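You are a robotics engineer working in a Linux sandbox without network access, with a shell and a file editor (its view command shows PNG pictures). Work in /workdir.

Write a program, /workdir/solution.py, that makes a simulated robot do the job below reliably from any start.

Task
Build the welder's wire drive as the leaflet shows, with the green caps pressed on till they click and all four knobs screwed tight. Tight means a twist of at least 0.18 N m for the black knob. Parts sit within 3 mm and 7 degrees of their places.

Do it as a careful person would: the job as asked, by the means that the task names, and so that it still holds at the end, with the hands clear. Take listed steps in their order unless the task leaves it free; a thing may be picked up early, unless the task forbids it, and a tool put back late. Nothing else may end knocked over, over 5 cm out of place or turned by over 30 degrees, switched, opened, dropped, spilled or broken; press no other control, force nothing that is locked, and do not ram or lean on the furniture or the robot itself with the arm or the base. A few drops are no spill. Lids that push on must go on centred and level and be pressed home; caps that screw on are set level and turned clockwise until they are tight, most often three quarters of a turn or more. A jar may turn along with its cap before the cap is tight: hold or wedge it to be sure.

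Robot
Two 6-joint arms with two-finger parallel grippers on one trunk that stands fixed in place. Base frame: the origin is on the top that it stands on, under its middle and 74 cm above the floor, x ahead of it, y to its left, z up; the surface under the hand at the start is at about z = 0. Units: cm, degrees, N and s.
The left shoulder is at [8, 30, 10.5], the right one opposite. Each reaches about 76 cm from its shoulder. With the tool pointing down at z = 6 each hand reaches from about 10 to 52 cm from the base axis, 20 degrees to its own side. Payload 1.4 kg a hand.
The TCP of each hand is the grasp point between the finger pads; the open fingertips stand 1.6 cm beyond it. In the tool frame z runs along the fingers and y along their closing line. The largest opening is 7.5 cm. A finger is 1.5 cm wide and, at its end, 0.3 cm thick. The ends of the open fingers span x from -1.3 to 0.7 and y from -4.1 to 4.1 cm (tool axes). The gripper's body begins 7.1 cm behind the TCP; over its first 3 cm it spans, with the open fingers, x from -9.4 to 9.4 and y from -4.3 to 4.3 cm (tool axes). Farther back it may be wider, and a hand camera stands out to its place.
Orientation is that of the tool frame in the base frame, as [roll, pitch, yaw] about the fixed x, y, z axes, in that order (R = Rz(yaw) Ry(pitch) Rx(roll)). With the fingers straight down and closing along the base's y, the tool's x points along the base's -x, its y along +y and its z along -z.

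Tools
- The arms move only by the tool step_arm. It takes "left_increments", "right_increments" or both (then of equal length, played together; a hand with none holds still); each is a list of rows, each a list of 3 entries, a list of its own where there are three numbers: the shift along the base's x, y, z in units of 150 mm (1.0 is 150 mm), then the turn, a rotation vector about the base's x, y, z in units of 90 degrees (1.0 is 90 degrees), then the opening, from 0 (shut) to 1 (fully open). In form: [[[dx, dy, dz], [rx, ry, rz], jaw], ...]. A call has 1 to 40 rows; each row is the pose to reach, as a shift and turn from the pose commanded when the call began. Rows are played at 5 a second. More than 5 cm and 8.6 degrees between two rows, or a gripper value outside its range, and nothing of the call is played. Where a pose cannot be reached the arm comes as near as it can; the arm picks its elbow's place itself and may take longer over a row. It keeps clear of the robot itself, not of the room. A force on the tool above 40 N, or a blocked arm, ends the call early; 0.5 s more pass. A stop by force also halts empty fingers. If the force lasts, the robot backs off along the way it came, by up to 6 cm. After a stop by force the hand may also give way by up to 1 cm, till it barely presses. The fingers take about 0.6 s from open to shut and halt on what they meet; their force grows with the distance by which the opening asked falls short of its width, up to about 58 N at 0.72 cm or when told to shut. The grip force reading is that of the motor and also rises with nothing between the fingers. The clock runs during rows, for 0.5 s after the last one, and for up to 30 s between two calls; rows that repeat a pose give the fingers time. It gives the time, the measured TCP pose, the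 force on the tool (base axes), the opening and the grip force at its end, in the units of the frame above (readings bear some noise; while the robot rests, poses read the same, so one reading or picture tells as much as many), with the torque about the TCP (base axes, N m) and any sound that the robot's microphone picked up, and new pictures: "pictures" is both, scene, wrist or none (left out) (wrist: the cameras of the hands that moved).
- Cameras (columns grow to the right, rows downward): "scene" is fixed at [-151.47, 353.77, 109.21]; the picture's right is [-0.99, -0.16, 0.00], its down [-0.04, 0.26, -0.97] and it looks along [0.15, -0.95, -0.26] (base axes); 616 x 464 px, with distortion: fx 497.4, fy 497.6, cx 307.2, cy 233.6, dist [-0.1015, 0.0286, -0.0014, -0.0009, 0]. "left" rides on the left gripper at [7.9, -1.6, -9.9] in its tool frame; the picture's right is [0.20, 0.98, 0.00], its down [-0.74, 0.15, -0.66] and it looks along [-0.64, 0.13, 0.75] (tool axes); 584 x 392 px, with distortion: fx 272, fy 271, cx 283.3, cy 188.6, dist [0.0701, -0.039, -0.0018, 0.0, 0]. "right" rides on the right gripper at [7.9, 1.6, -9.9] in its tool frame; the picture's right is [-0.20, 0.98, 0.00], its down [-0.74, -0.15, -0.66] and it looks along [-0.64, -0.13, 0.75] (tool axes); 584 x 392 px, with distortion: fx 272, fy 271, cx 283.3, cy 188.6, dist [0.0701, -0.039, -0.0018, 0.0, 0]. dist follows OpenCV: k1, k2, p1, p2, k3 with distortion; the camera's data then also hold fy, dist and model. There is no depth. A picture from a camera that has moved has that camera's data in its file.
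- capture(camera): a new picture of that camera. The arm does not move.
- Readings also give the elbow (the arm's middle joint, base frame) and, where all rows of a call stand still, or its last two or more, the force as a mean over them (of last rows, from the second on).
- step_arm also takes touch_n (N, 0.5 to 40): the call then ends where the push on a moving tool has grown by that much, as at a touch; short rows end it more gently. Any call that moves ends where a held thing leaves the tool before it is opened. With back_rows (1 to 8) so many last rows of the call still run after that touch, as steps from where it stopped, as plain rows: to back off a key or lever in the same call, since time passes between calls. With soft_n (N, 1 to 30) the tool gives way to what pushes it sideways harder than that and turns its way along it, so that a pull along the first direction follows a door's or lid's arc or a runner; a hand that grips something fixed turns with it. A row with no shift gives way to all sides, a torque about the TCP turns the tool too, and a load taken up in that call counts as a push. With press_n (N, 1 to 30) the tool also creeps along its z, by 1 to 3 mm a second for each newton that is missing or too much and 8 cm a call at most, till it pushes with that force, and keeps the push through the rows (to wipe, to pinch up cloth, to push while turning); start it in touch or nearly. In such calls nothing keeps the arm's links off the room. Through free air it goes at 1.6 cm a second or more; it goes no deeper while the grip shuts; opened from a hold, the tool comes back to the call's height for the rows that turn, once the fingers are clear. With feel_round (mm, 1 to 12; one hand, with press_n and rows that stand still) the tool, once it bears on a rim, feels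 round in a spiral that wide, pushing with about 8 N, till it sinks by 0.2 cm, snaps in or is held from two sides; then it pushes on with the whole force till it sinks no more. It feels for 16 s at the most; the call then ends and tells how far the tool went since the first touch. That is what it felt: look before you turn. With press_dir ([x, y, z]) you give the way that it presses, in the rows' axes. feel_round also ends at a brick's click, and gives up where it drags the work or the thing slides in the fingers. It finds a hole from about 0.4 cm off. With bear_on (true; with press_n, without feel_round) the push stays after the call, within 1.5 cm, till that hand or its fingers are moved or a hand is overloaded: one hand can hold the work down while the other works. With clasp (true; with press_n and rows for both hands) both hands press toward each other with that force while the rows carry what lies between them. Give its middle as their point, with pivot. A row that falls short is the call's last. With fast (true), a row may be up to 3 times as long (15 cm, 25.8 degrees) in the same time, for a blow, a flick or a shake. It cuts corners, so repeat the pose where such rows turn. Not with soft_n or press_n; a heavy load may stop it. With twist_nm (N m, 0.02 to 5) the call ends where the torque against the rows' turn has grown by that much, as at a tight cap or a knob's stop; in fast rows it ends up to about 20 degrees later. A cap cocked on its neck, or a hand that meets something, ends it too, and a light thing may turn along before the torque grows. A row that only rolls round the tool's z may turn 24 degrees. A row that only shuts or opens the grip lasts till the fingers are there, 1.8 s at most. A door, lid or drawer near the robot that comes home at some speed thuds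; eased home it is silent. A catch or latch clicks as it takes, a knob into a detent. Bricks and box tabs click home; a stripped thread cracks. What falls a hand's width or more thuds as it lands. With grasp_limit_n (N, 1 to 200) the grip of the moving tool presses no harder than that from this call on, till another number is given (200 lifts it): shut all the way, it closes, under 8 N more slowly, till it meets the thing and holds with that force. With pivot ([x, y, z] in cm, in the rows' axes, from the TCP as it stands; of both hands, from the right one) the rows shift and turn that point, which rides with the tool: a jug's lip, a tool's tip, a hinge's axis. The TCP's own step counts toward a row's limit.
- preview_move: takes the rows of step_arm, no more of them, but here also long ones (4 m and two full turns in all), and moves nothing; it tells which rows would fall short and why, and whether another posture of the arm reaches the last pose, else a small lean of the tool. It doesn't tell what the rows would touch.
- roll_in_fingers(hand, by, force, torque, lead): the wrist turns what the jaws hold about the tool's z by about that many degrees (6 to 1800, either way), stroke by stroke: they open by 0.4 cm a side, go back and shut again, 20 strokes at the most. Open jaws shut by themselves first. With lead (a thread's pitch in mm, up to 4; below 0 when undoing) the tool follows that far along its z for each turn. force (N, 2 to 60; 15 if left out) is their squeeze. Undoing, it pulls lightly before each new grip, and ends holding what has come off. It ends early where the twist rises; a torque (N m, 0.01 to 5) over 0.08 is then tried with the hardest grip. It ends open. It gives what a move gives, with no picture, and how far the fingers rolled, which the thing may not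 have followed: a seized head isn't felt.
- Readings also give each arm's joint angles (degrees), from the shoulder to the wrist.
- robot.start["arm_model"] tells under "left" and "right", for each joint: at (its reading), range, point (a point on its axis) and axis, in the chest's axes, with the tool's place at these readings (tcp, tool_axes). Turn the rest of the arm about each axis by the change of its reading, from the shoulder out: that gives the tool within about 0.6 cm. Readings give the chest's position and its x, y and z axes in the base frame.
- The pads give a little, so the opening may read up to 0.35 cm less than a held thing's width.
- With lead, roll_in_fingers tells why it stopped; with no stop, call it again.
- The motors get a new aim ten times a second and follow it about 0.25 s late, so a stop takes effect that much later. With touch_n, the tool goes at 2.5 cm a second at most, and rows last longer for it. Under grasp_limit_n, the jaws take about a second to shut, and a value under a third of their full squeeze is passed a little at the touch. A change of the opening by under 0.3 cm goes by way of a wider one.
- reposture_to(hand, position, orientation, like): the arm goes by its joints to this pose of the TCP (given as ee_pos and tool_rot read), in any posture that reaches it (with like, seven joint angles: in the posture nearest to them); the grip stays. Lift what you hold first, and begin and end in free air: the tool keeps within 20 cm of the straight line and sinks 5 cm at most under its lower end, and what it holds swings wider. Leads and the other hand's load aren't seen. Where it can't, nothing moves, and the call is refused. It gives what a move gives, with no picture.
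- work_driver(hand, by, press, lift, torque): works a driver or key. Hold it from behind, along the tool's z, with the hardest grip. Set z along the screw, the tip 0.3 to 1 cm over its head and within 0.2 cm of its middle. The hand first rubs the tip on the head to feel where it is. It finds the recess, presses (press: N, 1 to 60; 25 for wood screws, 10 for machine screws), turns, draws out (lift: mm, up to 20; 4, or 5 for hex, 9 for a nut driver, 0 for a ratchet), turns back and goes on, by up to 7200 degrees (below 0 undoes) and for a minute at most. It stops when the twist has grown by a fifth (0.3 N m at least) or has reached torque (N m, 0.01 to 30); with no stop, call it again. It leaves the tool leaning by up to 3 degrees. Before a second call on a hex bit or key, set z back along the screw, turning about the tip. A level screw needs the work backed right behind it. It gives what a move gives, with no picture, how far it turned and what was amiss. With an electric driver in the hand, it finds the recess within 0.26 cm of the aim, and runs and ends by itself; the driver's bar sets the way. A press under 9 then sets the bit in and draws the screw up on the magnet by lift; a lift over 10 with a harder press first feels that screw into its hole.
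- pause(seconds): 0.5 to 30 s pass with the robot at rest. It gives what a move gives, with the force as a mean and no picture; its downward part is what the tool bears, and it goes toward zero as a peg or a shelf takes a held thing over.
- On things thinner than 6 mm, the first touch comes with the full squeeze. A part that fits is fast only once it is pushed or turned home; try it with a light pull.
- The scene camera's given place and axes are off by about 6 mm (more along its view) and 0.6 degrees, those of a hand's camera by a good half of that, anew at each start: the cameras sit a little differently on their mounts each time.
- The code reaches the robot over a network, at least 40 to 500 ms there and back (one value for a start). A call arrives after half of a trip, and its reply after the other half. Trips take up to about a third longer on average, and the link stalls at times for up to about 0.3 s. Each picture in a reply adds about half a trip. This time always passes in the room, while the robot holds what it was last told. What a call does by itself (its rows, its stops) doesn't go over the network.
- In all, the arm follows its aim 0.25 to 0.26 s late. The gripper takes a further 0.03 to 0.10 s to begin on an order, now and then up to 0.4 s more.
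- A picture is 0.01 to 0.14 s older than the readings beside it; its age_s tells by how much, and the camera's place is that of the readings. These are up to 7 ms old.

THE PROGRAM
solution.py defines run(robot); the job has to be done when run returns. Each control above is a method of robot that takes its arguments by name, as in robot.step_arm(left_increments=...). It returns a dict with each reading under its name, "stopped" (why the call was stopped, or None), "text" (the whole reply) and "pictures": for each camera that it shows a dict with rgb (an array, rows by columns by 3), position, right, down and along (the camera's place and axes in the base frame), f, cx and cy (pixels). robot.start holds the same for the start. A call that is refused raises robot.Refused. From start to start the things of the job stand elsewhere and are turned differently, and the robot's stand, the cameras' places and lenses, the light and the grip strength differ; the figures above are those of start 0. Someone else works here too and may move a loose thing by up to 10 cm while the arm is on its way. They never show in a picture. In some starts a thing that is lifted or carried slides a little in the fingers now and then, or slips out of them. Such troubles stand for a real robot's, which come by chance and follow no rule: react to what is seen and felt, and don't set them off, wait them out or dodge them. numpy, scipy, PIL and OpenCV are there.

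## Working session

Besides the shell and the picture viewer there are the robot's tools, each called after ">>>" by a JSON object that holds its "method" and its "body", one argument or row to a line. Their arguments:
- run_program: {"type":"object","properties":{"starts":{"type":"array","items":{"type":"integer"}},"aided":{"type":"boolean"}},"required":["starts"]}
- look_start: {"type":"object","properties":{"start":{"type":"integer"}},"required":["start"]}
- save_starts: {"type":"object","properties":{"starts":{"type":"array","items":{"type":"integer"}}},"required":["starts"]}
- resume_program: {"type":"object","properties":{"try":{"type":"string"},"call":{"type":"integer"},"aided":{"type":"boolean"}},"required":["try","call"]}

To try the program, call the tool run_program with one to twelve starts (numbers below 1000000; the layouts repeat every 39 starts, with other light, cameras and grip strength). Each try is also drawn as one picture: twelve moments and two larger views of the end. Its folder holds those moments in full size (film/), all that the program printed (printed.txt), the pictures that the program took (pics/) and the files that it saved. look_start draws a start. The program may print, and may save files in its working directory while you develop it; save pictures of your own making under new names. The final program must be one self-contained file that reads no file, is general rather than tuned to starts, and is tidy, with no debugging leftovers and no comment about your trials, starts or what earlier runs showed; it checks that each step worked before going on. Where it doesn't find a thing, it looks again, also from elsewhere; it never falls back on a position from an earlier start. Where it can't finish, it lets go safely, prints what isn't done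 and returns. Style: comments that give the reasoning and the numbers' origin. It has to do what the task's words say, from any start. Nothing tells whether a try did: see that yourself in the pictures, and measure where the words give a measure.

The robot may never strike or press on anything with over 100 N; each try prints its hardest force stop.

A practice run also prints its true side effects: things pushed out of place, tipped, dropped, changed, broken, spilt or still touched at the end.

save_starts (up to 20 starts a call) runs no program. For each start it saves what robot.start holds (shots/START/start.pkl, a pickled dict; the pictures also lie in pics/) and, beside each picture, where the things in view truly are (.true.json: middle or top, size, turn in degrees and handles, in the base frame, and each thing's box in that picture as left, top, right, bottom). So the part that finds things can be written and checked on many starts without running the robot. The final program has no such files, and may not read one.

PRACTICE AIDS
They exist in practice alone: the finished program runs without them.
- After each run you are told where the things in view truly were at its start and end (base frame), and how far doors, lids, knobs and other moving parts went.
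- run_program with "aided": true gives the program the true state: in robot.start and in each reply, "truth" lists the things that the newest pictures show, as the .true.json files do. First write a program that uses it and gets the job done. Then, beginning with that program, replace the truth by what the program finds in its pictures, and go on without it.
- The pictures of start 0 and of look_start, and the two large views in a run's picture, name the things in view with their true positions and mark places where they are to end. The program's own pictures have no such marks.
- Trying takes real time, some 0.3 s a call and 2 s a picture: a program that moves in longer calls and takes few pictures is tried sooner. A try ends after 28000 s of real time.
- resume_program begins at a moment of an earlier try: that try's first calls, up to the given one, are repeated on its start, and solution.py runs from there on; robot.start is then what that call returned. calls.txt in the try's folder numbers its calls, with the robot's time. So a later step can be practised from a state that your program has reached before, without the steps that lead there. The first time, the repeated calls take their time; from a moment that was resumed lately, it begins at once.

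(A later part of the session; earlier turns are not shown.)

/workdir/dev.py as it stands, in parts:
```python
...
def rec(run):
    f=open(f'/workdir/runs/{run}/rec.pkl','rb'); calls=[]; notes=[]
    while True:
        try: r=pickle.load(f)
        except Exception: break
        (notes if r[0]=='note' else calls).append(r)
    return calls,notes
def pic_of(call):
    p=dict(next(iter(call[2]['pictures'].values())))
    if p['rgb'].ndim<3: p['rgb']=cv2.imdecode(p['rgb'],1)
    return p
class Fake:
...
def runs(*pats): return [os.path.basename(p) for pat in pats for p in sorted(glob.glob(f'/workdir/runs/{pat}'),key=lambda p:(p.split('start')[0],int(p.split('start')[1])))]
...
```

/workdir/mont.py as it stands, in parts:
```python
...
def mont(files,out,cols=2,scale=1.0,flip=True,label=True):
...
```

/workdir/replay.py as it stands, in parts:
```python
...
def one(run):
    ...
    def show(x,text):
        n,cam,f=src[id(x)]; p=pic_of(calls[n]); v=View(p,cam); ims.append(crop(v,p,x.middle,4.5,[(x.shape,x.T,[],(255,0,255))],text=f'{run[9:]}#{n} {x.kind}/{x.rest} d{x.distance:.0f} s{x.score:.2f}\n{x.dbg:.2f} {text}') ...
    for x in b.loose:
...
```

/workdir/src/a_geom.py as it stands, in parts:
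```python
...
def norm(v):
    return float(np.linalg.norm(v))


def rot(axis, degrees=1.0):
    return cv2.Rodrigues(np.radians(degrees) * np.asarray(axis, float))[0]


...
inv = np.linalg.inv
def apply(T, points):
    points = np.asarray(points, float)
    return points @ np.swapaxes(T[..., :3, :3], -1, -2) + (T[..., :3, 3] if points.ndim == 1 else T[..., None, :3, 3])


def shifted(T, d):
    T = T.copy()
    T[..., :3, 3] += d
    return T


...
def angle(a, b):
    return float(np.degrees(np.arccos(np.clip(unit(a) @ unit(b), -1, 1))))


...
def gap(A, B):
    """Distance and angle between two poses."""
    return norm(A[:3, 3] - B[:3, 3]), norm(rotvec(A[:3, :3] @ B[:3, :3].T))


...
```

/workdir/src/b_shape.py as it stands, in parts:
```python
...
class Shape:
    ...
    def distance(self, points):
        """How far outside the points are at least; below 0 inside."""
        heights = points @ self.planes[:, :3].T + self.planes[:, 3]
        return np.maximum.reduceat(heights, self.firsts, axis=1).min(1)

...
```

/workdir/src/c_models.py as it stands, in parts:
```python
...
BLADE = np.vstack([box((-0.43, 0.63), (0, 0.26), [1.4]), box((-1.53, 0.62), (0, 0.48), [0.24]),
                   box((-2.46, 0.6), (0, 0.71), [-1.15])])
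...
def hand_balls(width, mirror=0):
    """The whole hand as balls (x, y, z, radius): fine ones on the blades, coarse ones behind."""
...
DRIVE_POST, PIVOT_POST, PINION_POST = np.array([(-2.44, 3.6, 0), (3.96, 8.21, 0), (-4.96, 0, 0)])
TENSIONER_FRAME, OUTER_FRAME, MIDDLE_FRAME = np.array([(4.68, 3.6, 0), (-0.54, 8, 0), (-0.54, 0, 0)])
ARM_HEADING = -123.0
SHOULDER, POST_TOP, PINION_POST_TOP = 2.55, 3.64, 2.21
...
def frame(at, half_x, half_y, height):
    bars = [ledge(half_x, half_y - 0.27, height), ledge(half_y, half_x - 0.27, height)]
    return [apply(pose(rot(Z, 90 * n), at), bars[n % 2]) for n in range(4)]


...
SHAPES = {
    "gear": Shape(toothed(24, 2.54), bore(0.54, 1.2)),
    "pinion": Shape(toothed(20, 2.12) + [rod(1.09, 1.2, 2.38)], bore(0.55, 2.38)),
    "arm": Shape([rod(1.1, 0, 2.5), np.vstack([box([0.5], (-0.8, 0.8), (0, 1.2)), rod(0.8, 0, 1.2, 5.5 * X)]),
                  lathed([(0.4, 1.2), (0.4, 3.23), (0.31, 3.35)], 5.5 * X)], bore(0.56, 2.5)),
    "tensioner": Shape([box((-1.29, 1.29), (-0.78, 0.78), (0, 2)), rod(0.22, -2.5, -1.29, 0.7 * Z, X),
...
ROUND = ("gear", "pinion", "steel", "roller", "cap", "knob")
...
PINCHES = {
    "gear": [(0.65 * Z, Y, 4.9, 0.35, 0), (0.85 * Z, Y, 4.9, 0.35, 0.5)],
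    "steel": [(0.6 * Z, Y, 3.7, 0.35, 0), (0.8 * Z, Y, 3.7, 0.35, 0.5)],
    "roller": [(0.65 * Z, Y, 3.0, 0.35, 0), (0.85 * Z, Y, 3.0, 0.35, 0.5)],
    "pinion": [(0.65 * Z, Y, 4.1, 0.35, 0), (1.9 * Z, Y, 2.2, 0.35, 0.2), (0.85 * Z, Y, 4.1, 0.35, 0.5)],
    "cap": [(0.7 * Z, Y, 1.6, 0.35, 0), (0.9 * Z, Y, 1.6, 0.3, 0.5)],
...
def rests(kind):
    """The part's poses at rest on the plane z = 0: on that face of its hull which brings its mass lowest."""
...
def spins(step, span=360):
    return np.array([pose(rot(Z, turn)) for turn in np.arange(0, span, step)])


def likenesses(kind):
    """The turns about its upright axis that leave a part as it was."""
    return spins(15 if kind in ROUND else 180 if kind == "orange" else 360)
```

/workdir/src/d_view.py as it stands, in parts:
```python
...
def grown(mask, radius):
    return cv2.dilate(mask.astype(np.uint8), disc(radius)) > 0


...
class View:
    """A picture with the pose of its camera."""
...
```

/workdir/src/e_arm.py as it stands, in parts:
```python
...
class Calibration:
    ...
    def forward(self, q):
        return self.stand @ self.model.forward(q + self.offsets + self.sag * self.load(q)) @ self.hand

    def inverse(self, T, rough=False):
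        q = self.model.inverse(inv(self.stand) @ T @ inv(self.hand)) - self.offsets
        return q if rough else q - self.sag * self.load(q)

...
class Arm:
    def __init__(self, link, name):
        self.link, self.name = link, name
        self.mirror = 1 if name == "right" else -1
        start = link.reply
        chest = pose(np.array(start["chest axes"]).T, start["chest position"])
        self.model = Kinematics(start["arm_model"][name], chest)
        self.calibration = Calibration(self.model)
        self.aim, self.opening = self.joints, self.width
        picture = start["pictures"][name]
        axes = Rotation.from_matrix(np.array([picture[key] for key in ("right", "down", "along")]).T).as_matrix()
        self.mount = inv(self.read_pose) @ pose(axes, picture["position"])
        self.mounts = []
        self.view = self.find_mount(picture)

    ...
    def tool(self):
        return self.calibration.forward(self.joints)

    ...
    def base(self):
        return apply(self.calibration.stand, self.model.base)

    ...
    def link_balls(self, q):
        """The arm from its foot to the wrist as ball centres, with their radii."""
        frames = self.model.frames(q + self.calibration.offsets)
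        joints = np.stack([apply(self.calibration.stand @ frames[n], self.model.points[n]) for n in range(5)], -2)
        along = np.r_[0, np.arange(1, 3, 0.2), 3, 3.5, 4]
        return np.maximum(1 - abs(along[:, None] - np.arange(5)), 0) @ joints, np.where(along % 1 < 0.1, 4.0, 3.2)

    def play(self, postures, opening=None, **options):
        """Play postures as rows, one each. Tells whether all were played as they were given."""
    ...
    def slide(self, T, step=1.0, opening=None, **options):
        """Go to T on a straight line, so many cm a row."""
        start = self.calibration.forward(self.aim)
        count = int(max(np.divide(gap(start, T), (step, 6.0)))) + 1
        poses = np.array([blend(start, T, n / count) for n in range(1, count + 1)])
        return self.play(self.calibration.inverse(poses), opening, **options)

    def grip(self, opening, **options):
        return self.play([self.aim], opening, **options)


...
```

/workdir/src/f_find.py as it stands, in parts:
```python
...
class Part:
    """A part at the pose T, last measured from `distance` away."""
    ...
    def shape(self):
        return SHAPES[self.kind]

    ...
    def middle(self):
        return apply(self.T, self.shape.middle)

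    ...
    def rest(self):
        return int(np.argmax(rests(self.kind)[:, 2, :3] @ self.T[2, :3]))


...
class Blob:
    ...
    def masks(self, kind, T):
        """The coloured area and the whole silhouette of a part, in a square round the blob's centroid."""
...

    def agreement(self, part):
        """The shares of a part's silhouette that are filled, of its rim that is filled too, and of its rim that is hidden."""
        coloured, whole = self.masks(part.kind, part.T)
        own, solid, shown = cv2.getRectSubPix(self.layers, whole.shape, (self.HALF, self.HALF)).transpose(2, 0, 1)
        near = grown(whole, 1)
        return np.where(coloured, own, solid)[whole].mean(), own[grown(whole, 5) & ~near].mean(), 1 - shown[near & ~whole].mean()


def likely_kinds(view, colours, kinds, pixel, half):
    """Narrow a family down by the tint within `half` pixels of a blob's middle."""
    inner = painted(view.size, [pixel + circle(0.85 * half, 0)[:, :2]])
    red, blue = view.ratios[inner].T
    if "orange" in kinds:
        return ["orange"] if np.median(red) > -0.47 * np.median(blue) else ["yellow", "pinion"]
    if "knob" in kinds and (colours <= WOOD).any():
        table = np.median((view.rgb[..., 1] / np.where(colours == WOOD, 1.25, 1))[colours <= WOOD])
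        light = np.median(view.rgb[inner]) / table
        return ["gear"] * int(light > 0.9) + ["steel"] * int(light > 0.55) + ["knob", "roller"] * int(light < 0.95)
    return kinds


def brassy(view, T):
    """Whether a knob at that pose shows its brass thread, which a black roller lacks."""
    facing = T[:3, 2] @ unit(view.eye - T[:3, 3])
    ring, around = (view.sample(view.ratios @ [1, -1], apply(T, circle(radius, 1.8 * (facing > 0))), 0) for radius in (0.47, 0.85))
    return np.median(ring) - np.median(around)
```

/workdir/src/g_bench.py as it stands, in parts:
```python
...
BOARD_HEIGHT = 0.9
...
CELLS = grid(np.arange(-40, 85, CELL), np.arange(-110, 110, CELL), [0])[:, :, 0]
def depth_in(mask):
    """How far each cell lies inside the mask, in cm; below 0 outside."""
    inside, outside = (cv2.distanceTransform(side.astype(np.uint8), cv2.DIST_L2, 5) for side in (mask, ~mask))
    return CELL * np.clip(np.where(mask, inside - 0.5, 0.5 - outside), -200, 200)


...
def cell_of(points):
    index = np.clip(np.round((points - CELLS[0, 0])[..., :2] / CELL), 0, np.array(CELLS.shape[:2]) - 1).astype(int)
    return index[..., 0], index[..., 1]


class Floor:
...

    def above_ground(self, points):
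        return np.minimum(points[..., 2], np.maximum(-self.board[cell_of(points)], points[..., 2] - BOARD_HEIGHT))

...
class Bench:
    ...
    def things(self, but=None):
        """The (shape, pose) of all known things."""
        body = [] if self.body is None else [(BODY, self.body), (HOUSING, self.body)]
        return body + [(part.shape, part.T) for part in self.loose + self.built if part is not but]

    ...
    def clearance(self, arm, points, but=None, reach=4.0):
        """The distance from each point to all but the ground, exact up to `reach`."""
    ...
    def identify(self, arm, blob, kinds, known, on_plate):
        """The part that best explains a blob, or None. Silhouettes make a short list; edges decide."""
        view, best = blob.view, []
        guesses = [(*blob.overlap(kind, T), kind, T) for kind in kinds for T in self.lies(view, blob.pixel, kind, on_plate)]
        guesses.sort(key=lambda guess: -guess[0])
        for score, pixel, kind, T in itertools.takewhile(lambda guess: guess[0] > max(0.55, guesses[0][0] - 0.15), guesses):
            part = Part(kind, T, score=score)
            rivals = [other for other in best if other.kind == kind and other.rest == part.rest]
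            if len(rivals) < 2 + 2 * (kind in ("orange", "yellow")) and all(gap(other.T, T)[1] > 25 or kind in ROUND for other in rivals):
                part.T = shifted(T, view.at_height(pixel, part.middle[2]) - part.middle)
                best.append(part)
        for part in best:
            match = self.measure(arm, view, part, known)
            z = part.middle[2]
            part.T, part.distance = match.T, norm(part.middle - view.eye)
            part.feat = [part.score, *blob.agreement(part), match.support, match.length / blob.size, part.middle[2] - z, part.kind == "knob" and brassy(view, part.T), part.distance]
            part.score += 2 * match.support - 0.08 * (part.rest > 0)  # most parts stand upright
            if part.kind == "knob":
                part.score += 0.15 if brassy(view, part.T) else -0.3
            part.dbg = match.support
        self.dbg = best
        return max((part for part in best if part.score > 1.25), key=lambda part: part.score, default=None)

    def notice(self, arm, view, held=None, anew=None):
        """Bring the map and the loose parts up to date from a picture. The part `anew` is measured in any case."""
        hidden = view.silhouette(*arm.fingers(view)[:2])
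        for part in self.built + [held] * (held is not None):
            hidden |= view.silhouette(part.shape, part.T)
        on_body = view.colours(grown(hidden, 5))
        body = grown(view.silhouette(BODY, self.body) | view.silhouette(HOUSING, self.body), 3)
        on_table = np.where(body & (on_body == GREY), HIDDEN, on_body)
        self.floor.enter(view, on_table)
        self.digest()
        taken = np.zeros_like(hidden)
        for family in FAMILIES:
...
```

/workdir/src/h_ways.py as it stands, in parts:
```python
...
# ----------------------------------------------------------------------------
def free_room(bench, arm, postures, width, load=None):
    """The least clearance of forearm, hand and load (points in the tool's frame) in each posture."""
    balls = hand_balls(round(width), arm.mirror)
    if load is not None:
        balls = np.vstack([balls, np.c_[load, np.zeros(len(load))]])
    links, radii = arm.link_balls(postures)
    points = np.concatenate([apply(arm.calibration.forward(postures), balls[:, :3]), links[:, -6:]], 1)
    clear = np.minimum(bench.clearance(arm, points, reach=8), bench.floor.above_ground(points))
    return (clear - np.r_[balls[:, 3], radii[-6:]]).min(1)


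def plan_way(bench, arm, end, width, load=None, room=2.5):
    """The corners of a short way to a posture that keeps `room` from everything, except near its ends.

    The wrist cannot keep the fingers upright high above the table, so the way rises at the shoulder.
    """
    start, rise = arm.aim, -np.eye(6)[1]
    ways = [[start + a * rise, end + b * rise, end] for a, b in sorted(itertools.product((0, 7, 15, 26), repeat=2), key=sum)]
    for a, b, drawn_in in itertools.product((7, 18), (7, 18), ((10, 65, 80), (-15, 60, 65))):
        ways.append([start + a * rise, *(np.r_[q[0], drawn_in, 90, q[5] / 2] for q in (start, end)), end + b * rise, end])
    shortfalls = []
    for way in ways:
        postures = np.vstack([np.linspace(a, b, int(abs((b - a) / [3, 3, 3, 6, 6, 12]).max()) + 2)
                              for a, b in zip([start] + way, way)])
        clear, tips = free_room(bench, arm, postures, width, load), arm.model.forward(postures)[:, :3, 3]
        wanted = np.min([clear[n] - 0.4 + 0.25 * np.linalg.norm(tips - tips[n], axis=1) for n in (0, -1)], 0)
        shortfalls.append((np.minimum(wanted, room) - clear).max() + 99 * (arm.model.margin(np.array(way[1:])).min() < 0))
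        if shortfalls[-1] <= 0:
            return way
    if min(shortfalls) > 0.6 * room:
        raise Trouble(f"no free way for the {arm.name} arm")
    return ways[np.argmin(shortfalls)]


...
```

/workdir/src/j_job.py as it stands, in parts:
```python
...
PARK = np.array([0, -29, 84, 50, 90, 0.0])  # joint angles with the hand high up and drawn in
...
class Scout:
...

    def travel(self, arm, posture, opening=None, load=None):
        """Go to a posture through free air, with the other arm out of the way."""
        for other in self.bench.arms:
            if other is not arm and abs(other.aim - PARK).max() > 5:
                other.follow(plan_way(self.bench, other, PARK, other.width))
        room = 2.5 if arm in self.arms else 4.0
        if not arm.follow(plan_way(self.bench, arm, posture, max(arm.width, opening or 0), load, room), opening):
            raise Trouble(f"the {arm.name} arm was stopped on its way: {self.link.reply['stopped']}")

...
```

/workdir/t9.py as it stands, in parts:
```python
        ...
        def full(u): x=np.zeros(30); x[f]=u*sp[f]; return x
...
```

```bash
cd /workdir && ls pics | head -100; ls runs; ls shots | head -50; ls start0/pics; cat cands.py t17.py
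```

```text
f.png
m.png
maps.png
002_start1
004_start2
005_start12
005_start2
006_start18
006_start2
007_start12
007_start2
008_start0
008_start18
008_start23
008_start5
008_start7
008_start8
009_start0
009_start6
009_start8
010_start3
011_start0
011_start1
011_start2
011_start23
011_start4
011_start5
011_start6
011_start7
011_start8
011_start9
0
1
10
11
12
13
14
15
16
17
18
19
2
20
21
22
23
24
25
26
27
28
29
3
30
31
32
33
34
35
36
37
38
39
4
5
6
7
8
9
000_left.json
000_left.png
000_right.json
000_right.png
000_scene.json
000_scene.png
from dev import *
from multiprocessing import Pool
cv2.setNumThreads(1)
def one(run):
    calls,notes=rec(run); s=Scout(Fake(calls[0][2])); b=s.bench; out=[]; cols=[]
    N=[d for _,tag,d in notes if tag=='notice' and not d['built']]; W=N[0]['body']@inv(true_body(calls)); truth={}
    for c in calls[:N[-1]['n']+1]:
        for t in c[2].get('truth') or []:
            if t['name'] in NAME: truth[tuple(t['centre'])]=t
    def idf(arm,blob,kinds,known,op):
        r=Bench.identify(b,arm,blob,kinds,known,op); v=blob.view; g=[]
        for x in b.dbg:
            c,t=min(truth.items(),key=lambda i:norm(apply(W,i[0])-x.middle)); e=norm(apply(W,c)-x.middle)
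            k=NAME[t['name']]; tilt=angle(x.T[:3,2],Z); tt=t['tilt']
            if k in('gear','steel','roller'): tt=min(tt,180-tt)
            dy=0 if k in ROUND or tt>45 and k=='tensioner' else abs(wrap(heading(x.T[:3,0])-t['yaw']-90*(k=='tensioner'),180 if k=='orange' else 360))
            g.append(dict(kind=x.kind,rest=x.rest,T=x.T,feat=x.feat,true=k if e<3 else None,tt=tt,ok=e<3 and k==x.kind and abs(tilt-tt)<30 and dy<20,op=op))
        if g: out.append(dict(run=run,n=d['n'],camera=d['camera'],c=g))
        return r
    b.identify=idf
    for d in N:
        s.link.reply=[c[2] for c in calls[:d['n']+1] if c[0]!='capture'][-1]; b.body=d['body']
        for a,st in zip(b.arms,d['stands']): a.calibration.stand=st; a.aim=a.joints
        a=[a for a in b.arms if a.name==d['h']][0]; a.mount=d['mount']; v=View(pic_of(calls[d['n']]),d['camera'])
        b.loose=[]; b.notice(a,v); C=v.colours(False)
        for c,t in truth.items():
            P=apply(W,c)
            if 'pinion' in t['name'] and norm(P-v.eye)<40 and v.shows(P+circle(2.5,0),[a.fingers(v),(BULK,b.body,0)]).all() and len(cols)<4 and (C==WOOD).any():
                PAL=np.array([(60,90,60),(170,130,80),(255,255,255),(0,255,0),(0,0,255),(255,0,0),(255,255,0),(255,128,0),(255,0,255)],'uint8')
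                cols+=[crop(v,{'rgb':v.rgb},P,4.5,size=130),crop(v,{'rgb':PAL[C]},P,4.5,size=130,text=str(np.median(v.ratios[C==WOOD],0)))]
    return out,cols
if __name__=='__main__':
    R=Pool(2).map(one,runs(*sys.argv[1:]),1); pickle.dump(sum((r[0] for r in R),[]),open('cands.pkl','wb')); mont(sum((r[1] for r in R),[])[:24],'pics/m.png',12,1,False)
from dev import *
G=pickle.load(open('cands.pkl','rb')); print(len(G),np.mean([len(g['c']) for g in G]))
print('overlap fill spill hidden support len dz brass dist')
for k in SHAPES:
    g=[g for g in G if g['c'][0]['true']==k]; F=np.array([max((c['feat'] for c in x['c'] if c['ok']),key=lambda f:f[4]) for x in g if any(c['ok'] for c in x['c'])],float)
    print(k,len(g),len(F),np.median(F,0),np.quantile(F,.1,axis=0)[[0,1,4,6,7]],np.quantile(F,.9,axis=0)[[2,3,6]])
F=np.array([max((c['feat'] for c in x['c']),key=lambda f:f[4]) for x in G if not any(c['ok'] for c in x['c'])],float); print(len(F),np.median(F,0))
from scipy.optimize import minimize
def ft(c):
    o,fill,spill,hid,sup,ln,dz,br,dist=map(float,c['feat']); k=c['kind']
    return [1,o,fill,spill,hid,sup,sup*ln/10,ln/10,abs(dz),c['rest']>0,k=='knob' and np.clip(br-.15,-.15,.15),k in('roller','cap')]
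Fs=[np.vstack([np.array([ft(c) for c in g['c']],float),np.zeros(12)]) for g in G]; Ys=[np.array([c['ok'] for c in g['c']]+[not any(c['ok'] for c in g['c'])]) for g in G]
for use in ([0,1,2,3,4,5,6,7,8,9,10,11],[0,2,3,4,5,6,9,10],[0,2,3,4,5,6,8,9,10],[0,2,3,4,5,9,10]):
    def loss(w): return sum(np.log(np.exp(F[:,use]@w).sum())-np.log(np.exp(F[:,use]@w)[y].sum()) for F,y in zip(Fs,Ys))+.003*w@w
    w=minimize(loss,np.zeros(len(use))).x; pick=[np.argmax(F[:,use]@w) for F in Fs]
    print(use,round(loss(w)),w,'wrong',sum(not y[p] and p<len(y)-1 for p,y in zip(pick,Ys)),'rejected',sum(not y[p] and p==len(y)-1 for p,y in zip(pick,Ys)),'of',sum(not y[-1] for y in Ys))
    if len(use)==8:
        ims=[]
        for g,p,y,F in zip(G,pick,Ys,Fs):
            if not y[p] and p<len(y)-1:
                c=g['c'][p]; pic=pic_of(rec(g['run'])[0][g['n']]); v=View(pic,g['camera']); S=SHAPES[c['kind']]
                ims.append(crop(v,pic,apply(c['T'],S.middle),4,[(S,c['T'],[],(255,0,255))],180,f"{g['run'][9:]}#{g['n']} {c['kind']}/{c['rest']} {F[p,use]@w:.1f} d{c['feat'][8]:.0f}\n{c['true']} t{c['tt']}"))
        mont(ims[:27],'pics/m.png',9,1,False)
```

View /workdir/start0/pics/000_scene.png

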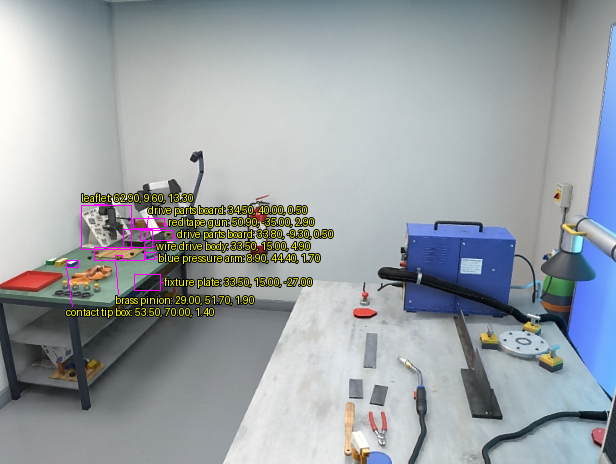

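```bash
cd /workdir && cat mont.py && cat > t20.py <<'E'
from dev import *
ims=[]
for r in ('011_start0','011_start1'):
    calls,notes=rec(r)
    N=[d for _,t,d in notes if t=='notice']
    for d in N[:3]: ims.append(np.ascontiguousarray(pic_of(calls[d['n']])['rgb'][::-1,::-1,::-1]))
mont(ims,'pics/m.png',3,1,False)
print([ (t['name'],t['centre'],t['size']) for t in calls[N[0]['n']][2]['truth']])
E
rm -f pics/m.png; python t20.py
```

```text
import sys,cv2,numpy as np
def mont(files,out,cols=2,scale=1.0,flip=True,label=True):
    ims=[]
    for f in files:
        im=cv2.imread(f) if isinstance(f,str) else f
        if flip: im=im[::-1,::-1]
        im=cv2.resize(im,None,fx=scale,fy=scale,interpolation=cv2.INTER_CUBIC if scale>=1 else cv2.INTER_AREA)
        if label and isinstance(f,str): cv2.putText(im,f.split('/')[-1][:-4],(3,14),0,0.5,(0,255,255),1)
        ims.append(im)
    H=max(i.shape[0] for i in ims); W=max(i.shape[1] for i in ims)
    ims=[cv2.copyMakeBorder(i,0,H-i.shape[0],0,W-i.shape[1],0) for i in ims]
    while len(ims)%cols: ims.append(np.zeros_like(ims[0]))
    cv2.imwrite(out,np.vstack([np.hstack(ims[i:i+cols]) for i in range(0,len(ims),cols)]))
if __name__=='__main__':
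    mont(sys.argv[5:],sys.argv[1],int(sys.argv[2]),float(sys.argv[3]),sys.argv[4]=='1')
[('white drive gear', [17.1, 44.1, 0.6], [4.7, 4.7, 1.2]), ('grooved steel roller', [43.7, 46.7, 0.6], [3.7, 3.7, 1.2]), ('blue pressure arm', [29.1, 43.0, 2.2], [7.4, 2.2, 3.3]), ('red tensioner', [32.7, 28.9, 1.9], [1.6, 5.6, 2.0]), ('black pressure roller', [34.8, 46.5, 0.6], [3.0, 3.0, 1.2]), ('yellow wire guide', [50.7, 29.9, 0.6], [4.0, 1.2, 2.7]), ('white drive gear', [30.3, 19.7, 1.5], [4.7, 4.7, 1.2]), ('black pressure roller', [14.3, -3.0, 0.6], [3.0, 3.0, 1.2]), ('brass pinion', [46.4, 10.3, 1.2], [3.9, 3.9, 2.4]), ('orange middle guide', [14.0, -11.9, 1.4], [3.0, 1.2, 2.7]), ('green axle cap', [39.6, 21.5, 1.6], [1.6, 1.6, 1.4]), ('black knob', [50.9, 36.9, 1.3], [2.7, 2.7, 1.8]), ('black knob', [15.6, 2.9, 0.9], [2.7, 2.7, 1.8]), ('wire drive body', [33.5, 5.0, 4.9], [21.0, 19.5, 9.8]), ('drive parts board', [34.5, -20.0, 0.5], [22.0, 28.0, 0.9]), ('leaflet', [61.5, -1.0, 13.3], [42.0, 19.3, 26.5])]
```

View /workdir/pics/m.png

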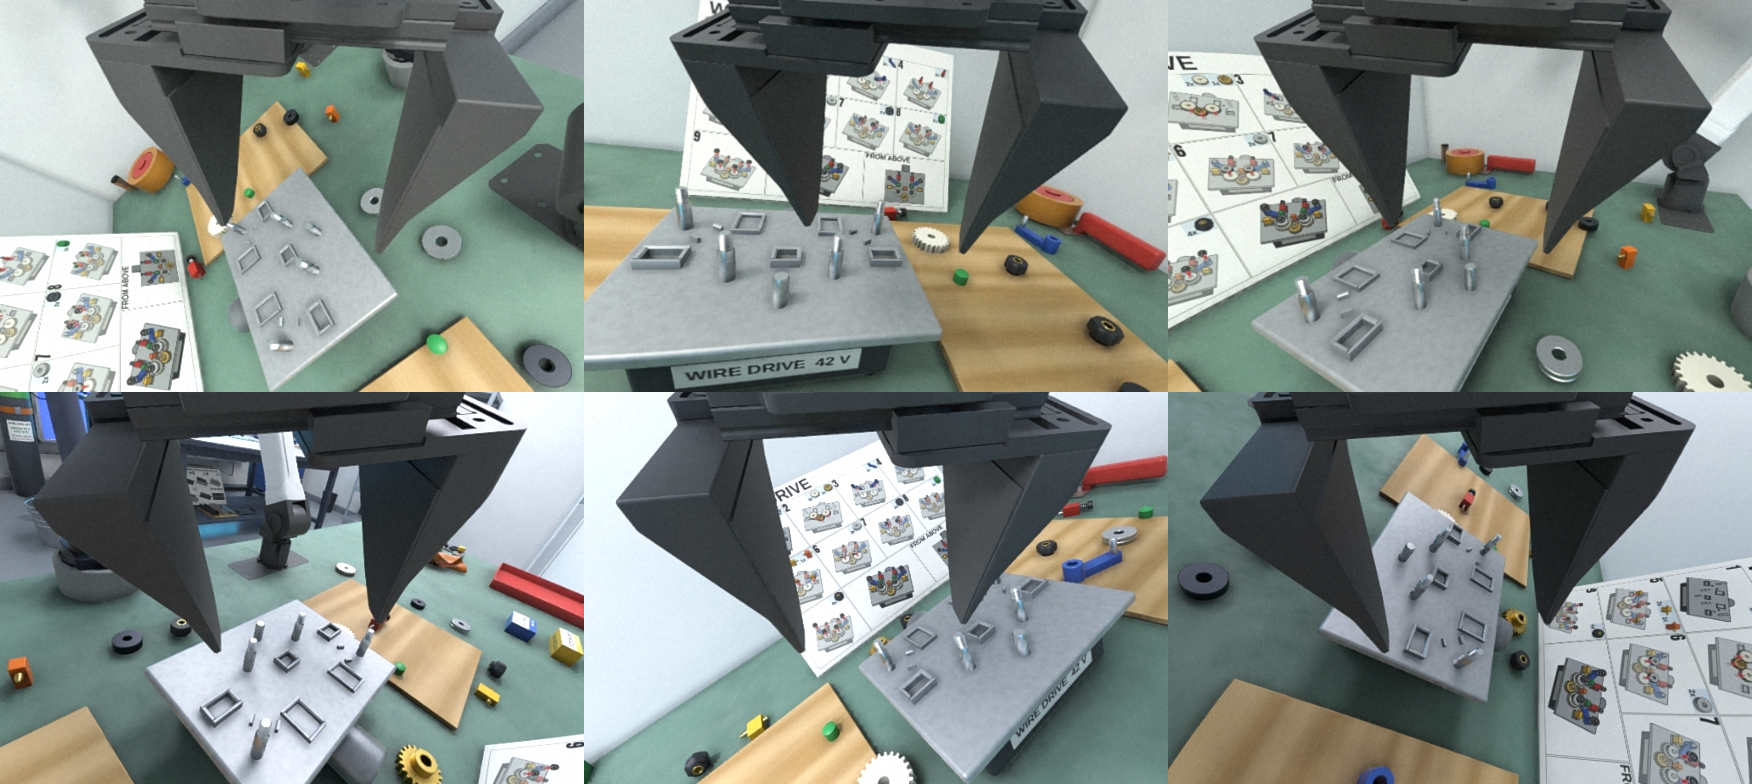

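```bash
cd /workdir && python - <<'E'
import re
def sub(f,a,b):
    s=open(f).read(); assert s.count(a)==1,(f,a,s.count(a)); open(f,'w').write(s.replace(a,b))
s=open('src/f_find.py').read()
a=s[s.index('    def agreement(self, part):'):s.index('def likely_kinds')]
sub('src/f_find.py',a,'''    def odds(self, part, match):
        """The log odds that the blob is this fitted part. The weights are a logistic fit to labelled pictures."""
        coloured, whole = self.masks(part.kind, part.T)
        own, solid, shown = cv2.getRectSubPix(self.layers, whole.shape, (self.HALF, self.HALF)).transpose(2, 0, 1)
        near = grown(whole, 1)
        filled, spilt = np.where(coloured, own, solid)[whole].mean(), own[grown(whole, 5) & ~near].mean()
        brass = np.clip(brassiness(self.view, part.T) - 0.15, -0.15, 0.15) if part.kind == "knob" else 0
        return (16 * (filled - spilt) - 2 * shown[near & ~whole].mean() + match.support * (18.6 + match.length / self.size)
                + 21 * brass - 2.8 * (part.rest > 0) - 20.4)


''')
sub('src/f_find.py','''def brassy(view, T):
    """Whether a knob at that pose shows its brass thread, which a black roller lacks."""''','''def brassiness(view, T):
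    """How clearly a knob at that pose shows its brass thread, which a black roller lacks."""''')
s=open('src/g_bench.py').read()
a=s[s.index('            z = part.middle[2]\n'):s.index('    def notice(')]
sub('src/g_bench.py',a,'''            part.T, part.distance = match.T, norm(part.middle - view.eye)
            part.score = blob.odds(part, match)
        return max((part for part in best if part.score > 0), key=lambda part: part.score, default=None)

''')
E
cat > ed.py <<'E'
def sub(f,a,b):
    f='/workdir/src/'+f; s=open(f).read(); assert s.count(a)==1,(f,a,s.count(a)); open(f,'w').write(s.replace(a,b))
def cut(f,a,b,new):
    f='/workdir/src/'+f; s=open(f).read(); assert s.count(a)==1,(f,a,s.count(a)); i=s.index(a); j=s.index(b,i+1) if b else len(s); open(f,'w').write(s[:i]+new+s[j:])
E
sed -i 's/{x.dbg:.2f} //' replay.py; rm -f pics/m.png pics/maps.png; python replay.py '010*' '011*'
```

```text
010_start3 20 views 16 cpu 7 err 0.4 1.0 s [0.65 5.5  5.54 5.77] miss:steel miss:tensioner miss:knob miss:knob miss:knob
011_start0 20 views 36 cpu 12 err 0.3 2.1 s [0.42 4.23 5.67 5.99]
011_start2 18 views 3 cpu 2 err 0.2 1.1 s [2.53 6.35 7.03 8.88] miss:steel miss:steel miss:pinion miss:knob miss:arm miss:tensioner miss:cap miss:roller miss:tensioner miss:knob miss:knob
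011_start4 19 views 4 cpu 1 err 0.4 2.6 s [2.7  5.38 7.17 8.16] wrong:tensioner miss:gear miss:roller miss:pinion miss:orange miss:knob miss:tensioner miss:knob miss:yellow miss:knob miss:arm miss:roller
011_start5 17 views 3 cpu 1 err 0.4 1.4 s [1.28 4.8  6.01 6.33] wrong:yellow miss:arm miss:steel miss:arm miss:tensioner miss:pinion miss:cap miss:knob miss:knob miss:steel miss:roller
011_start1 20 views 36 cpu 12 err 0.5 1.2 s [2.75 3.16 5.42 6.11]
011_start6 20 views 36 cpu 13 err 0.4 1.7 s [4.79 5.95 6.09 6.46] miss:knob miss:roller
011_start7 20 views 35 cpu 14 err 0.4 1.0 s [3.64 3.99 4.67 6.57]
011_start8 20 views 36 cpu 14 err 0.3 1.3 s [2.18 4.06 4.92 5.3 ] wrong:yellow
011_start23 20 views 5 cpu 2 err 0.3 0.7 s [2.77 8.18 8.38 8.68] miss:arm miss:knob miss:knob miss:arm miss:steel miss:tensioner miss:cap miss:cap miss:gear miss:yellow miss:roller miss:knob miss:pinion
011_start9 20 views 36 cpu 14 err 0.4 0.9 s [3.83 5.85 5.9  6.92]
```

```bash
cd /workdir && cat > src/i_grasps.py <<'E'


# ----------------------------------------------------------------------------
# Planning: how to hold a part, and by way of which places on the table it gets to its seat.
# ----------------------------------------------------------------------------
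TIP = BLADE[:, 2].max()
HOVER = 4.5  # the hand waits this far behind a grasp, where its camera sees the whole part
HOP = 2.0  # the cost of picking a part up once more; all other costs are weighed against this


def backed(tool, distance):
    return shifted(tool, -distance * tool[..., :3, 2])


@functools.lru_cache(maxsize=None)
def holds(kind):
    """All holds in which only the pads touch the part: the tool's poses in the part's frame, widths and costs."""
    found = []
    for point, line, width, reach, cost in PINCHES[kind]:
        balls = np.vstack([hand_balls(width + extra) for extra in (0.3, 1.4)])
        for y, pitch in itertools.product([line, -line][:1 + (len(likenesses(kind)) == 1)], np.arange(0, 360, 7.5)):
            z = rot(y, pitch) @ -Z
            hold = pose(np.c_[np.cross(y, z), y, z], point - (TIP - reach) * z)
            if (SHAPES[kind].distance(apply(hold, balls[:, :3])) > balls[:, 3]).all():
                found.append((hold, width, cost))
    return [np.array(column) for column in zip(*found)]


@functools.lru_cache(maxsize=None)
def above_table(kind):
    """Which holds keep the hand above level ground, for each rest and likeness of a part."""
    poses, widths, _ = holds(kind)
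    balls = np.array([hand_balls(width + 1.4) for width in widths])
    ups = (rests(kind)[:, None, None] @ likenesses(kind)[:, None] @ poses)[..., 2, :]
    return (np.einsum("rlhi,hbi->rlhb", ups[..., :3], balls[..., :3]) - 1.3 * balls[..., 3]).min(-1) + ups[..., 3] > 0


def strain(arm, tools, lift, fussy=False):
    """The cost of tool poses for their lean, their reach and the nearness of joint limits, on the way there too."""
    ways = tools, shifted(tools, lift * Z), backed(tools, HOVER * (not fussy))
    margin = np.min([arm.model.margin(arm.calibration.inverse(way, rough=True)) for way in ways], 0)
    lean = np.degrees(np.arccos(np.clip(-tools[..., 2, 2], -1, 1)))
    far = np.maximum(np.linalg.norm(tools[..., :2, 3] - arm.base[:2], axis=-1) - 35, 0)
    return np.where(margin > 3, 4 / np.maximum(margin, 3) + ((lean / 40) ** 2 + (far / 25) ** 2) * (1 + 4 * fussy), np.inf)


def crowding(bench, arm, tools, opening, part):
    """The cost of tool poses for the nearness of other things. Coarser balls want more room."""
    points, radii = arm_balls(arm, arm.calibration.inverse(tools), round(opening, 1))
    slack = ((bench.clearance(arm, points, part, reach=7) - radii) / np.minimum(0.2 + 0.55 * radii, 1.1)).min(1)
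    sunk = np.maximum(1.3 * radii - bench.floor.above_ground(points, margin=0.5), 0).max(1)
    return np.where((slack > 0.2) & (sunk < 0.8), np.maximum(1.5 / np.maximum(slack, 0.2) - 0.5, 0) + 8 * sunk, np.inf)


def stance(bench, arm, part, T, hold, width, lift, fussy=False):
    """The cost, tool pose and opening of the best way to have a part at the pose T in this hold."""
    tools = T @ likenesses(part.kind) @ hold
    costs, options = strain(arm, tools, lift, fussy), [(np.inf, None, None)]
    tools, costs = tools[costs < np.inf], costs[costs < np.inf]
    for extra, risk in ([(0.6, 0)] if fussy else [(1.5, 0), (0.8, 1.2)]) if len(tools) else []:
        total = costs + risk + crowding(bench, arm, tools, width + extra, part)
        options.append((total.min(), tools[total.argmin()], width + extra))
    return min(options, key=lambda option: option[0])


def places(bench, arms, part):
    """Poses in which a part could be set down on free, even ground near each arm and between them, with their rests."""
    floor, radius = bench.floor, part.shape.radius
    even = (abs(floor.board) > radius + 1.5) & (depth_in(floor.unknown) < -radius - 2) & (CELLS[..., 0] > 6)
    cells = (CELLS + BOARD_HEIGHT * (floor.board > 0)[..., None] * Z)[::5, ::5][even[::5, ::5]]
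    room = np.min([bench.clearance(arms[0], cells + z * Z, part, reach=10) for z in (1, 6)], 0)
    awkward = [np.maximum(abs(np.linalg.norm(cells - arm.base, axis=1) - 30) - 5, 0) / 3 for arm in arms]
    spots = []
    for drawback in awkward + [sum(awkward)]:
        merit = np.minimum(room, 9) - drawback - 99 * (room < radius + 2)
        for _ in range(3 if len(cells) else 0):
            spots.append(np.argmax(merit))
            merit[np.linalg.norm(cells - cells[spots[-1]], axis=1) < 9] -= 20
    found = [(pose(None, cells[spot]) @ spin @ rest, n) for spot in set(spots) for n, rest in enumerate(rests(part.kind))
             for spin in spins(360 if part.kind in ROUND and abs(rest[2, 2]) > 0.9 else 45)]
    return [np.array(column) for column in zip(*found)] if found else (np.zeros((0, 4, 4)), np.zeros(0, int))


def least_strain(arms, kind, poses, allowed, lift, fussy=False):
    """The strain of the best likeness, for each pose of a part, each arm and each hold."""
    grasps = likenesses(kind)[:, None] @ holds(kind)[0]
    at, like, hold = np.nonzero(allowed & (np.einsum("pi,lhi->plh", poses[:, 2, :3], grasps[..., :3, 2]) < -0.48))
    costs = np.full((len(poses), len(arms), grasps.shape[1]), np.inf)
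    for n, arm in enumerate(arms):
        np.minimum.at(costs[:, n], (at, hold), strain(arm, poses[at] @ grasps[like, hold], lift, fussy))
    return costs


class Route:
    """The cheapest way of a part to its seat. Stops on the table pass it to the other hand or set it upright.

    The first hop is given by arm, hold, width, tool, opening and stop, which is None if it leads to the seat.
    """

    def __init__(self, bench, arms, part, seat, lift):
        self.bench, self.arms, self.part, self.lift, self.stances = bench, arms, part, lift, {}
        # The measured height is less sure than that the part lies on the table or on a board.
        bottom = apply(part.T, part.shape.corners)[:, 2].min()
        level = bottom if bottom > 1.6 else BOARD_HEIGHT * (bottom > BOARD_HEIGHT / 2)
        self.poses = np.array([seat, shifted(part.T, (level - bottom) * Z)])
        self.costs = np.vstack([least_strain(arms, part.kind, self.poses[:1], True, lift, fussy=True),
                                least_strain(arms, part.kind, self.poses[1:], True, 1)])
        self.solve()
        if self.cost > self.costs[0].min() + self.costs[1].min() + 2 * HOP + 0.5 or self.cost == np.inf:
            poses, numbers = places(bench, arms, part)
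            self.poses = np.vstack([self.poses, poses])
            self.costs = np.vstack([self.costs, least_strain(arms, part.kind, poses, above_table(part.kind)[numbers], 3)])
            self.solve()

    def solve(self):
        """Find the best way by strain alone, add the dearer sum for crowding along it, and repeat until it stays best."""
        poses, widths, risks = holds(self.part.kind)
        for _ in range(400):
            value = np.r_[0, np.full(len(self.poses) - 1, np.inf)]
            for _ in range(4):
                arriving = self.costs + value[:, None, None]
                leaving = self.costs + arriving.min(0) + risks + HOP
                value = np.minimum(value, leaving.min((1, 2)))
            if value[1] == np.inf:
                break
            node, way = 1, []
            while node:
                arm, hold = np.unravel_index(leaving[node].argmin(), leaving[node].shape)
                way += [(node, arm, hold), (arriving[:, arm, hold].argmin(), arm, hold)]
                node = way[-1][0]
            if all(key in self.stances for key in way):
                node, arm, hold = way[1]
                self.arm, self.hold, self.width = self.arms[arm], poses[hold], widths[hold]
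                self.cost, self.stop = value[1], self.poses[node] if node else None
                _, self.tool, self.opening = self.stances[way[0]]
                return
            for key in set(way) - set(self.stances):
                node, arm, hold = key
                self.stances[key] = stance(self.bench, self.arms[arm], self.part, self.poses[node], poses[hold], widths[hold],
                                           (self.lift, 1, 3)[min(node, 2)], fussy=node == 0)
                self.costs[key] = self.stances[key][0]
        self.cost = np.inf
E
python - <<'E'
from ed import *
cut('h_ways.py','def free_room(','def plan_way','''def arm_balls(arm, postures, width):
    """The centres and radii of the balls that make up hand and forearm in each posture."""
    balls = hand_balls(width, arm.mirror)
    links, radii = arm.link_balls(postures)
    return np.hstack([apply(arm.calibration.forward(postures), balls[:, :3]), links[:, -6:]]), np.r_[balls[:, 3], radii[-6:]]


def free_room(bench, arm, postures, width):
    """The least clearance of the arm, and of what it holds, in each posture."""
    points, radii = arm_balls(arm, postures, round(width))
    if arm.held:
        load = apply(arm.calibration.forward(postures) @ inv(arm.hold), arm.held.shape.corners[::5])
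        points, radii = np.hstack([points, load]), np.r_[radii, np.zeros(load.shape[1])]
    return (np.minimum(bench.clearance(arm, points, reach=8), bench.floor.above_ground(points)) - radii).min(1)


''')
sub('h_ways.py','width, load=None, room=2.5','width, room=2.5')
sub('h_ways.py','postures, width, load)','postures, width)')
sub('j_job.py','opening=None, load=None','opening=None')
sub('j_job.py','or 0), load, room','or 0), room')
sub('g_bench.py','''    def above_ground(self, points):
        return np.minimum(points[..., 2], np.maximum(-self.board[cell_of(points)], points[..., 2] - BOARD_HEIGHT))''','''    def above_ground(self, points, margin=0.0):
        """The distance to the table and to the boards, which are taken to be wider by the margin."""
        return np.minimum(points[..., 2], np.maximum(-self.board[cell_of(points)] - margin, points[..., 2] - BOARD_HEIGHT))''')
sub('e_arm.py','''        self.aim, self.opening = self.joints, self.width
''','''        self.aim, self.opening = self.joints, self.width
        self.held = self.hold = None  # a part in the fingers, and the tool's pose in that part's frame
''')
sub('e_arm.py','''    def grip(self, opening''','''    def reach(self, T, tolerance=0.1, tries=4):
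        """Go to T, and work off what friction leaves of the way."""
        whole = self.slide(T)
        for _ in range(tries):
            if not whole or gap(self.tool, T)[0] < tolerance:
                break
            whole = self.play([self.aim + self.calibration.inverse(T) - self.joints])
        return whole

    def grip(self, opening''')
sub('g_bench.py','def notice(self, arm, view, held=None, anew=None):','def notice(self, arm, view, anew=None):')
sub('g_bench.py','self.built + [held] * (held is not None)','self.built + [arm.held] * bool(arm.held)')
E
cat > src/k_seats.py <<'E'


# ----------------------------------------------------------------------------
# The leaflet: each part's seat on the body, in the order of its steps.
# ----------------------------------------------------------------------------
class Seat:
    """Where a part belongs: its pose on the body, or on the part of the seat `on`.

    `entry` is how far above that pose the part first meets its post or frame.
    """

    def __init__(self, kind, at, entry, turn=0.0, on=None):
        self.kind, self.T, self.entry, self.on = kind, pose(rot(Z, turn), at), entry, on
        self.part = None

    def pose(self, body):
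        return (self.on.part.T if self.on else body) @ self.T


def leaflet():
    sides = [(side, np.array([1, side, 1])) for side in (1, -1)]
    arms = [Seat("arm", PIVOT_POST * flip, POST_TOP, ARM_HEADING * side) for side, flip in sides]
    pin, pin_top = 5.5 * X, SHAPES["arm"].corners[:, 2].max()
    return [Seat("pinion", PINION_POST, PINION_POST_TOP),
            *(Seat("gear", DRIVE_POST * flip, POST_TOP) for _, flip in sides),
            *arms,
            *(Seat("tensioner", TENSIONER_FRAME * flip, 0.46) for _, flip in sides),
            *(Seat("yellow", OUTER_FRAME * flip, 0.72, -90 * side) for side, flip in sides),
            Seat("orange", MIDDLE_FRAME, 0.72, 90),
            *(Seat("steel", DRIVE_POST * flip + 1.2 * Z, POST_TOP - 1.2) for _, flip in sides),
            *(Seat("roller", pin + 1.2 * Z, pin_top - 1.2, on=arm) for arm in arms),
            *(Seat("cap", pin + 2.4 * Z, pin_top - 2.4, on=arm) for arm in arms),
            *(Seat("knob", post * flip + SHOULDER * Z, POST_TOP - SHOULDER) for post in (DRIVE_POST, PIVOT_POST) for _, flip in sides)]
E
cat > t21.py <<'E'
from dev import *
from multiprocessing import Pool
cv2.setNumThreads(1)
def survey(run):
    calls,notes=rec(run); s=Scout(Fake(calls[0][2])); b=s.bench
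    for _,tag,d in notes:
        if tag!='notice': continue
        if d['built']: break
        s.link.reply=[c[2] for c in calls[:d['n']+1] if c[0]!='capture'][-1]; b.body=d['body']
        for a,st in zip(b.arms,d['stands']): a.calibration.stand=st; a.aim=a.joints
        a=[a for a in b.arms if a.name==d['h']][0]; a.mount=d['mount']; p=pic_of(calls[d['n']]); v=View(p,d['camera']); b.notice(a,v)
    return s
def one(run):
    s=survey(run); b=s.bench; out=[run]
    for a in b.arms: a.aim=PARK
    for seat in leaflet():
        G=seat.pose(b.body); t0=time.process_time()
        P=[p for p in b.loose if p.kind==seat.kind]
        if P:
            p=min(P,key=lambda p:norm(p.middle-G[:3,3])); line=f'{seat.kind:9s} {p.middle} r{p.rest}'
            for hop in range(4):
                r=Route(b,b.arms,p,G,seat.entry+1)
                if r.cost==np.inf: line+=f' NONE {r.costs[0].min():.1f} {r.costs[1].min():.1f}'; break
                line+=f' | {r.arm.name[0]} c{r.cost:.1f} lean{angle(r.tool[:3,2],-Z):.0f} pitch{angle(r.hold[:3,2],-Z):.0f} w{r.width} +{r.opening-r.width:.1f} n{len(r.stances)}'
                if r.stop is None: break
                p.T=r.stop; line+=f' ->{p.middle.round()[:2]}r{p.rest}'
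            b.loose.remove(p); out.append(line+f' {time.process_time()-t0:.1f}s')
        seat.part=Part(seat.kind,G); b.built.append(seat.part)
    return '\n'.join(out)
if __name__=='__main__': print('\n'.join(Pool(2).map(one,runs(*sys.argv[1:]),1)))
E
python t21.py 011_start1 011_start9
```

```text
011_start1
pinion    [46.47 10.98  1.38] r0 | l c3.3 lean0 pitch0 w2.2 +1.5 n14 0.1s
gear      [29.93 20.24  1.68] r0 | l c4.1 lean0 pitch0 w4.9 +1.5 n20 0.2s
gear      [16.52 44.67  0.79] r0 | l c3.7 lean8 pitch8 w4.9 +1.5 n18 0.2s
arm       [ 32.18 -15.17   2.38] r0 | l c4.4 lean15 pitch15 w2.2 +1.5 n4 0.1s
arm       [28.57 44.01  2.08] r0 | l c4.3 lean6 pitch15 w2.2 +1.5 n2 0.0s
tensioner [32.56 29.53  1.6 ] r0 | l c5.4 lean1 pitch0 w1.6 +1.5 n18 0.1s
tensioner [ 44.82 -34.44   0.87] r0 | r c10.7 lean7 pitch8 w1.6 +1.5 n79 ->[ 26. -14.]r0 | r c8.3 lean8 pitch8 w1.6 +1.5 n38 0.6s
yellow    [50.17 30.28  0.44] r2 NONE 0.3 0.4 0.1s
yellow    [ 51.89 -33.07   1.27] r0 | r c5.4 lean0 pitch0 w4.0 +1.5 n6 0.0s
orange    [ 13.96 -11.79   1.31] r0 | l c4.4 lean1 pitch0 w1.2 +1.5 n20 0.1s
steel     [ 33.05 -23.47   1.1 ] r0 | r c5.8 lean7 pitch8 w3.7 +1.5 n40 0.3s
steel     [43.1  48.04  0.58] r0 | l c4.0 lean1 pitch0 w3.7 +1.5 n20 0.1s
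roller    [14.27 -2.96  0.52] r0 | l c3.8 lean9 pitch8 w3.0 +1.5 n20 0.2s
roller    [34.18 47.76  0.5 ] r0 | l c4.1 lean8 pitch8 w3.0 +1.5 n20 0.1s
cap       [39.4  22.16  1.44] r0 | l c3.6 lean8 pitch8 w1.6 +1.5 n16 0.2s
cap       [ 32.59 -30.84   0.64] r0 | r c7.3 lean3 pitch0 w1.6 +1.5 n48 0.4s
knob      [15.66  3.14  0.92] r0 | l c2.8 lean0 pitch0 w2.8 +1.5 n6 0.1s
knob      [47.59  4.58  1.3 ] r0 | l c4.7 lean7 pitch8 w2.8 +1.5 n24 0.2s
knob      [50.63 38.07  1.53] r1 | l c10.9 lean8 pitch98 w2.8 +1.5 n52 ->[14.  8.]r1 | r c8.2 lean45 pitch45 w2.8 +1.5 n27 ->[14. -6.]r0 | l c2.8 lean8 pitch8 w2.8 +1.5 n6 0.8s
knob      [ 40.07 -18.26   2.01] r0 | r c3.2 lean7 pitch8 w2.8 +1.5 n6 0.0s
011_start9
pinion    [19.58  5.74  1.11] r0 | r c2.9 lean1 pitch0 w2.2 +1.5 n10 0.1s
gear      [ 19.25 -20.49   0.75] r0 | r c3.5 lean0 pitch0 w4.9 +1.5 n16 0.2s
gear      [16.33 17.1   0.53] r0 | r c4.8 lean15 pitch15 w4.9 +1.5 n20 0.1s
arm       [43.01 14.6   2.39] r0 | l c5.4 lean9 pitch8 w2.2 +1.5 n6 ->[14. -4.]r0 | r c3.1 lean8 pitch8 w2.2 +1.5 n2 0.1s
arm       [ 43.99 -33.6    2.15] r0 | r c3.3 lean2 pitch0 w2.2 +1.5 n20 0.1s
tensioner [46.96 -7.09  0.81] r0 | r c8.1 lean8 pitch8 w1.6 +1.5 n31 0.2s
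tensioner [ 52.11 -47.77   1.  ] r0 | r c5.7 lean5 pitch0 w1.6 +1.5 n14 0.1s
yellow    [53.16 10.59  1.46] r0 | l c6.8 lean8 pitch8 w1.2 +1.5 n30 0.2s
yellow    [ 17.57 -41.33   1.34] r0 | r c4.0 lean1 pitch0 w1.2 +1.5 n18 0.1s
orange    [ 39.58 -55.75   1.32] r0 | r c4.2 lean1 pitch0 w1.2 +1.5 n16 0.1s
steel     [36.69 -0.04  1.44] r0 | r c4.5 lean2 pitch0 w3.7 +1.5 n24 0.2s
steel     [ 40.54 -48.82   1.51] r0 | r c3.9 lean1 pitch0 w3.7 +1.5 n20 0.2s
roller    [22.17 18.79  0.82] r0 | l c7.4 lean3 pitch0 w3.0 +1.5 n82 ->[16.  4.]r0 | r c3.7 lean0 pitch0 w3.0 +1.5 n20 0.8s
roller    [ 31.64 -54.69   0.93] r0 | r c3.6 lean2 pitch0 w3.0 +1.5 n18 0.2s
cap       [ 23.23 -31.43   1.65] r0 | r c3.4 lean1 pitch0 w1.6 +1.5 n16 0.2s
cap       [51.87 19.45  0.82] r1 | l c16.6 lean46 pitch45 w1.6 +1.5 n46 0.4s
knob      [ 28.98 -31.06   2.38] r0 | r c3.0 lean6 pitch0 w2.8 +1.5 n8 0.1s
knob      [ 22.65 -47.93   1.97] r0 | r c2.8 lean3 pitch0 w2.8 +1.5 n6 0.1s
knob      [34.1  12.49  2.33] r0 | r c4.0 lean15 pitch15 w2.8 +1.5 n4 0.0s
knob      [50.81 25.68  1.04] r0 | l c5.2 lean8 pitch8 w2.8 +1.5 n14 ->[14. -6.]r0 | r c2.7 lean0 pitch0 w2.8 +1.5 n6 0.2s
```

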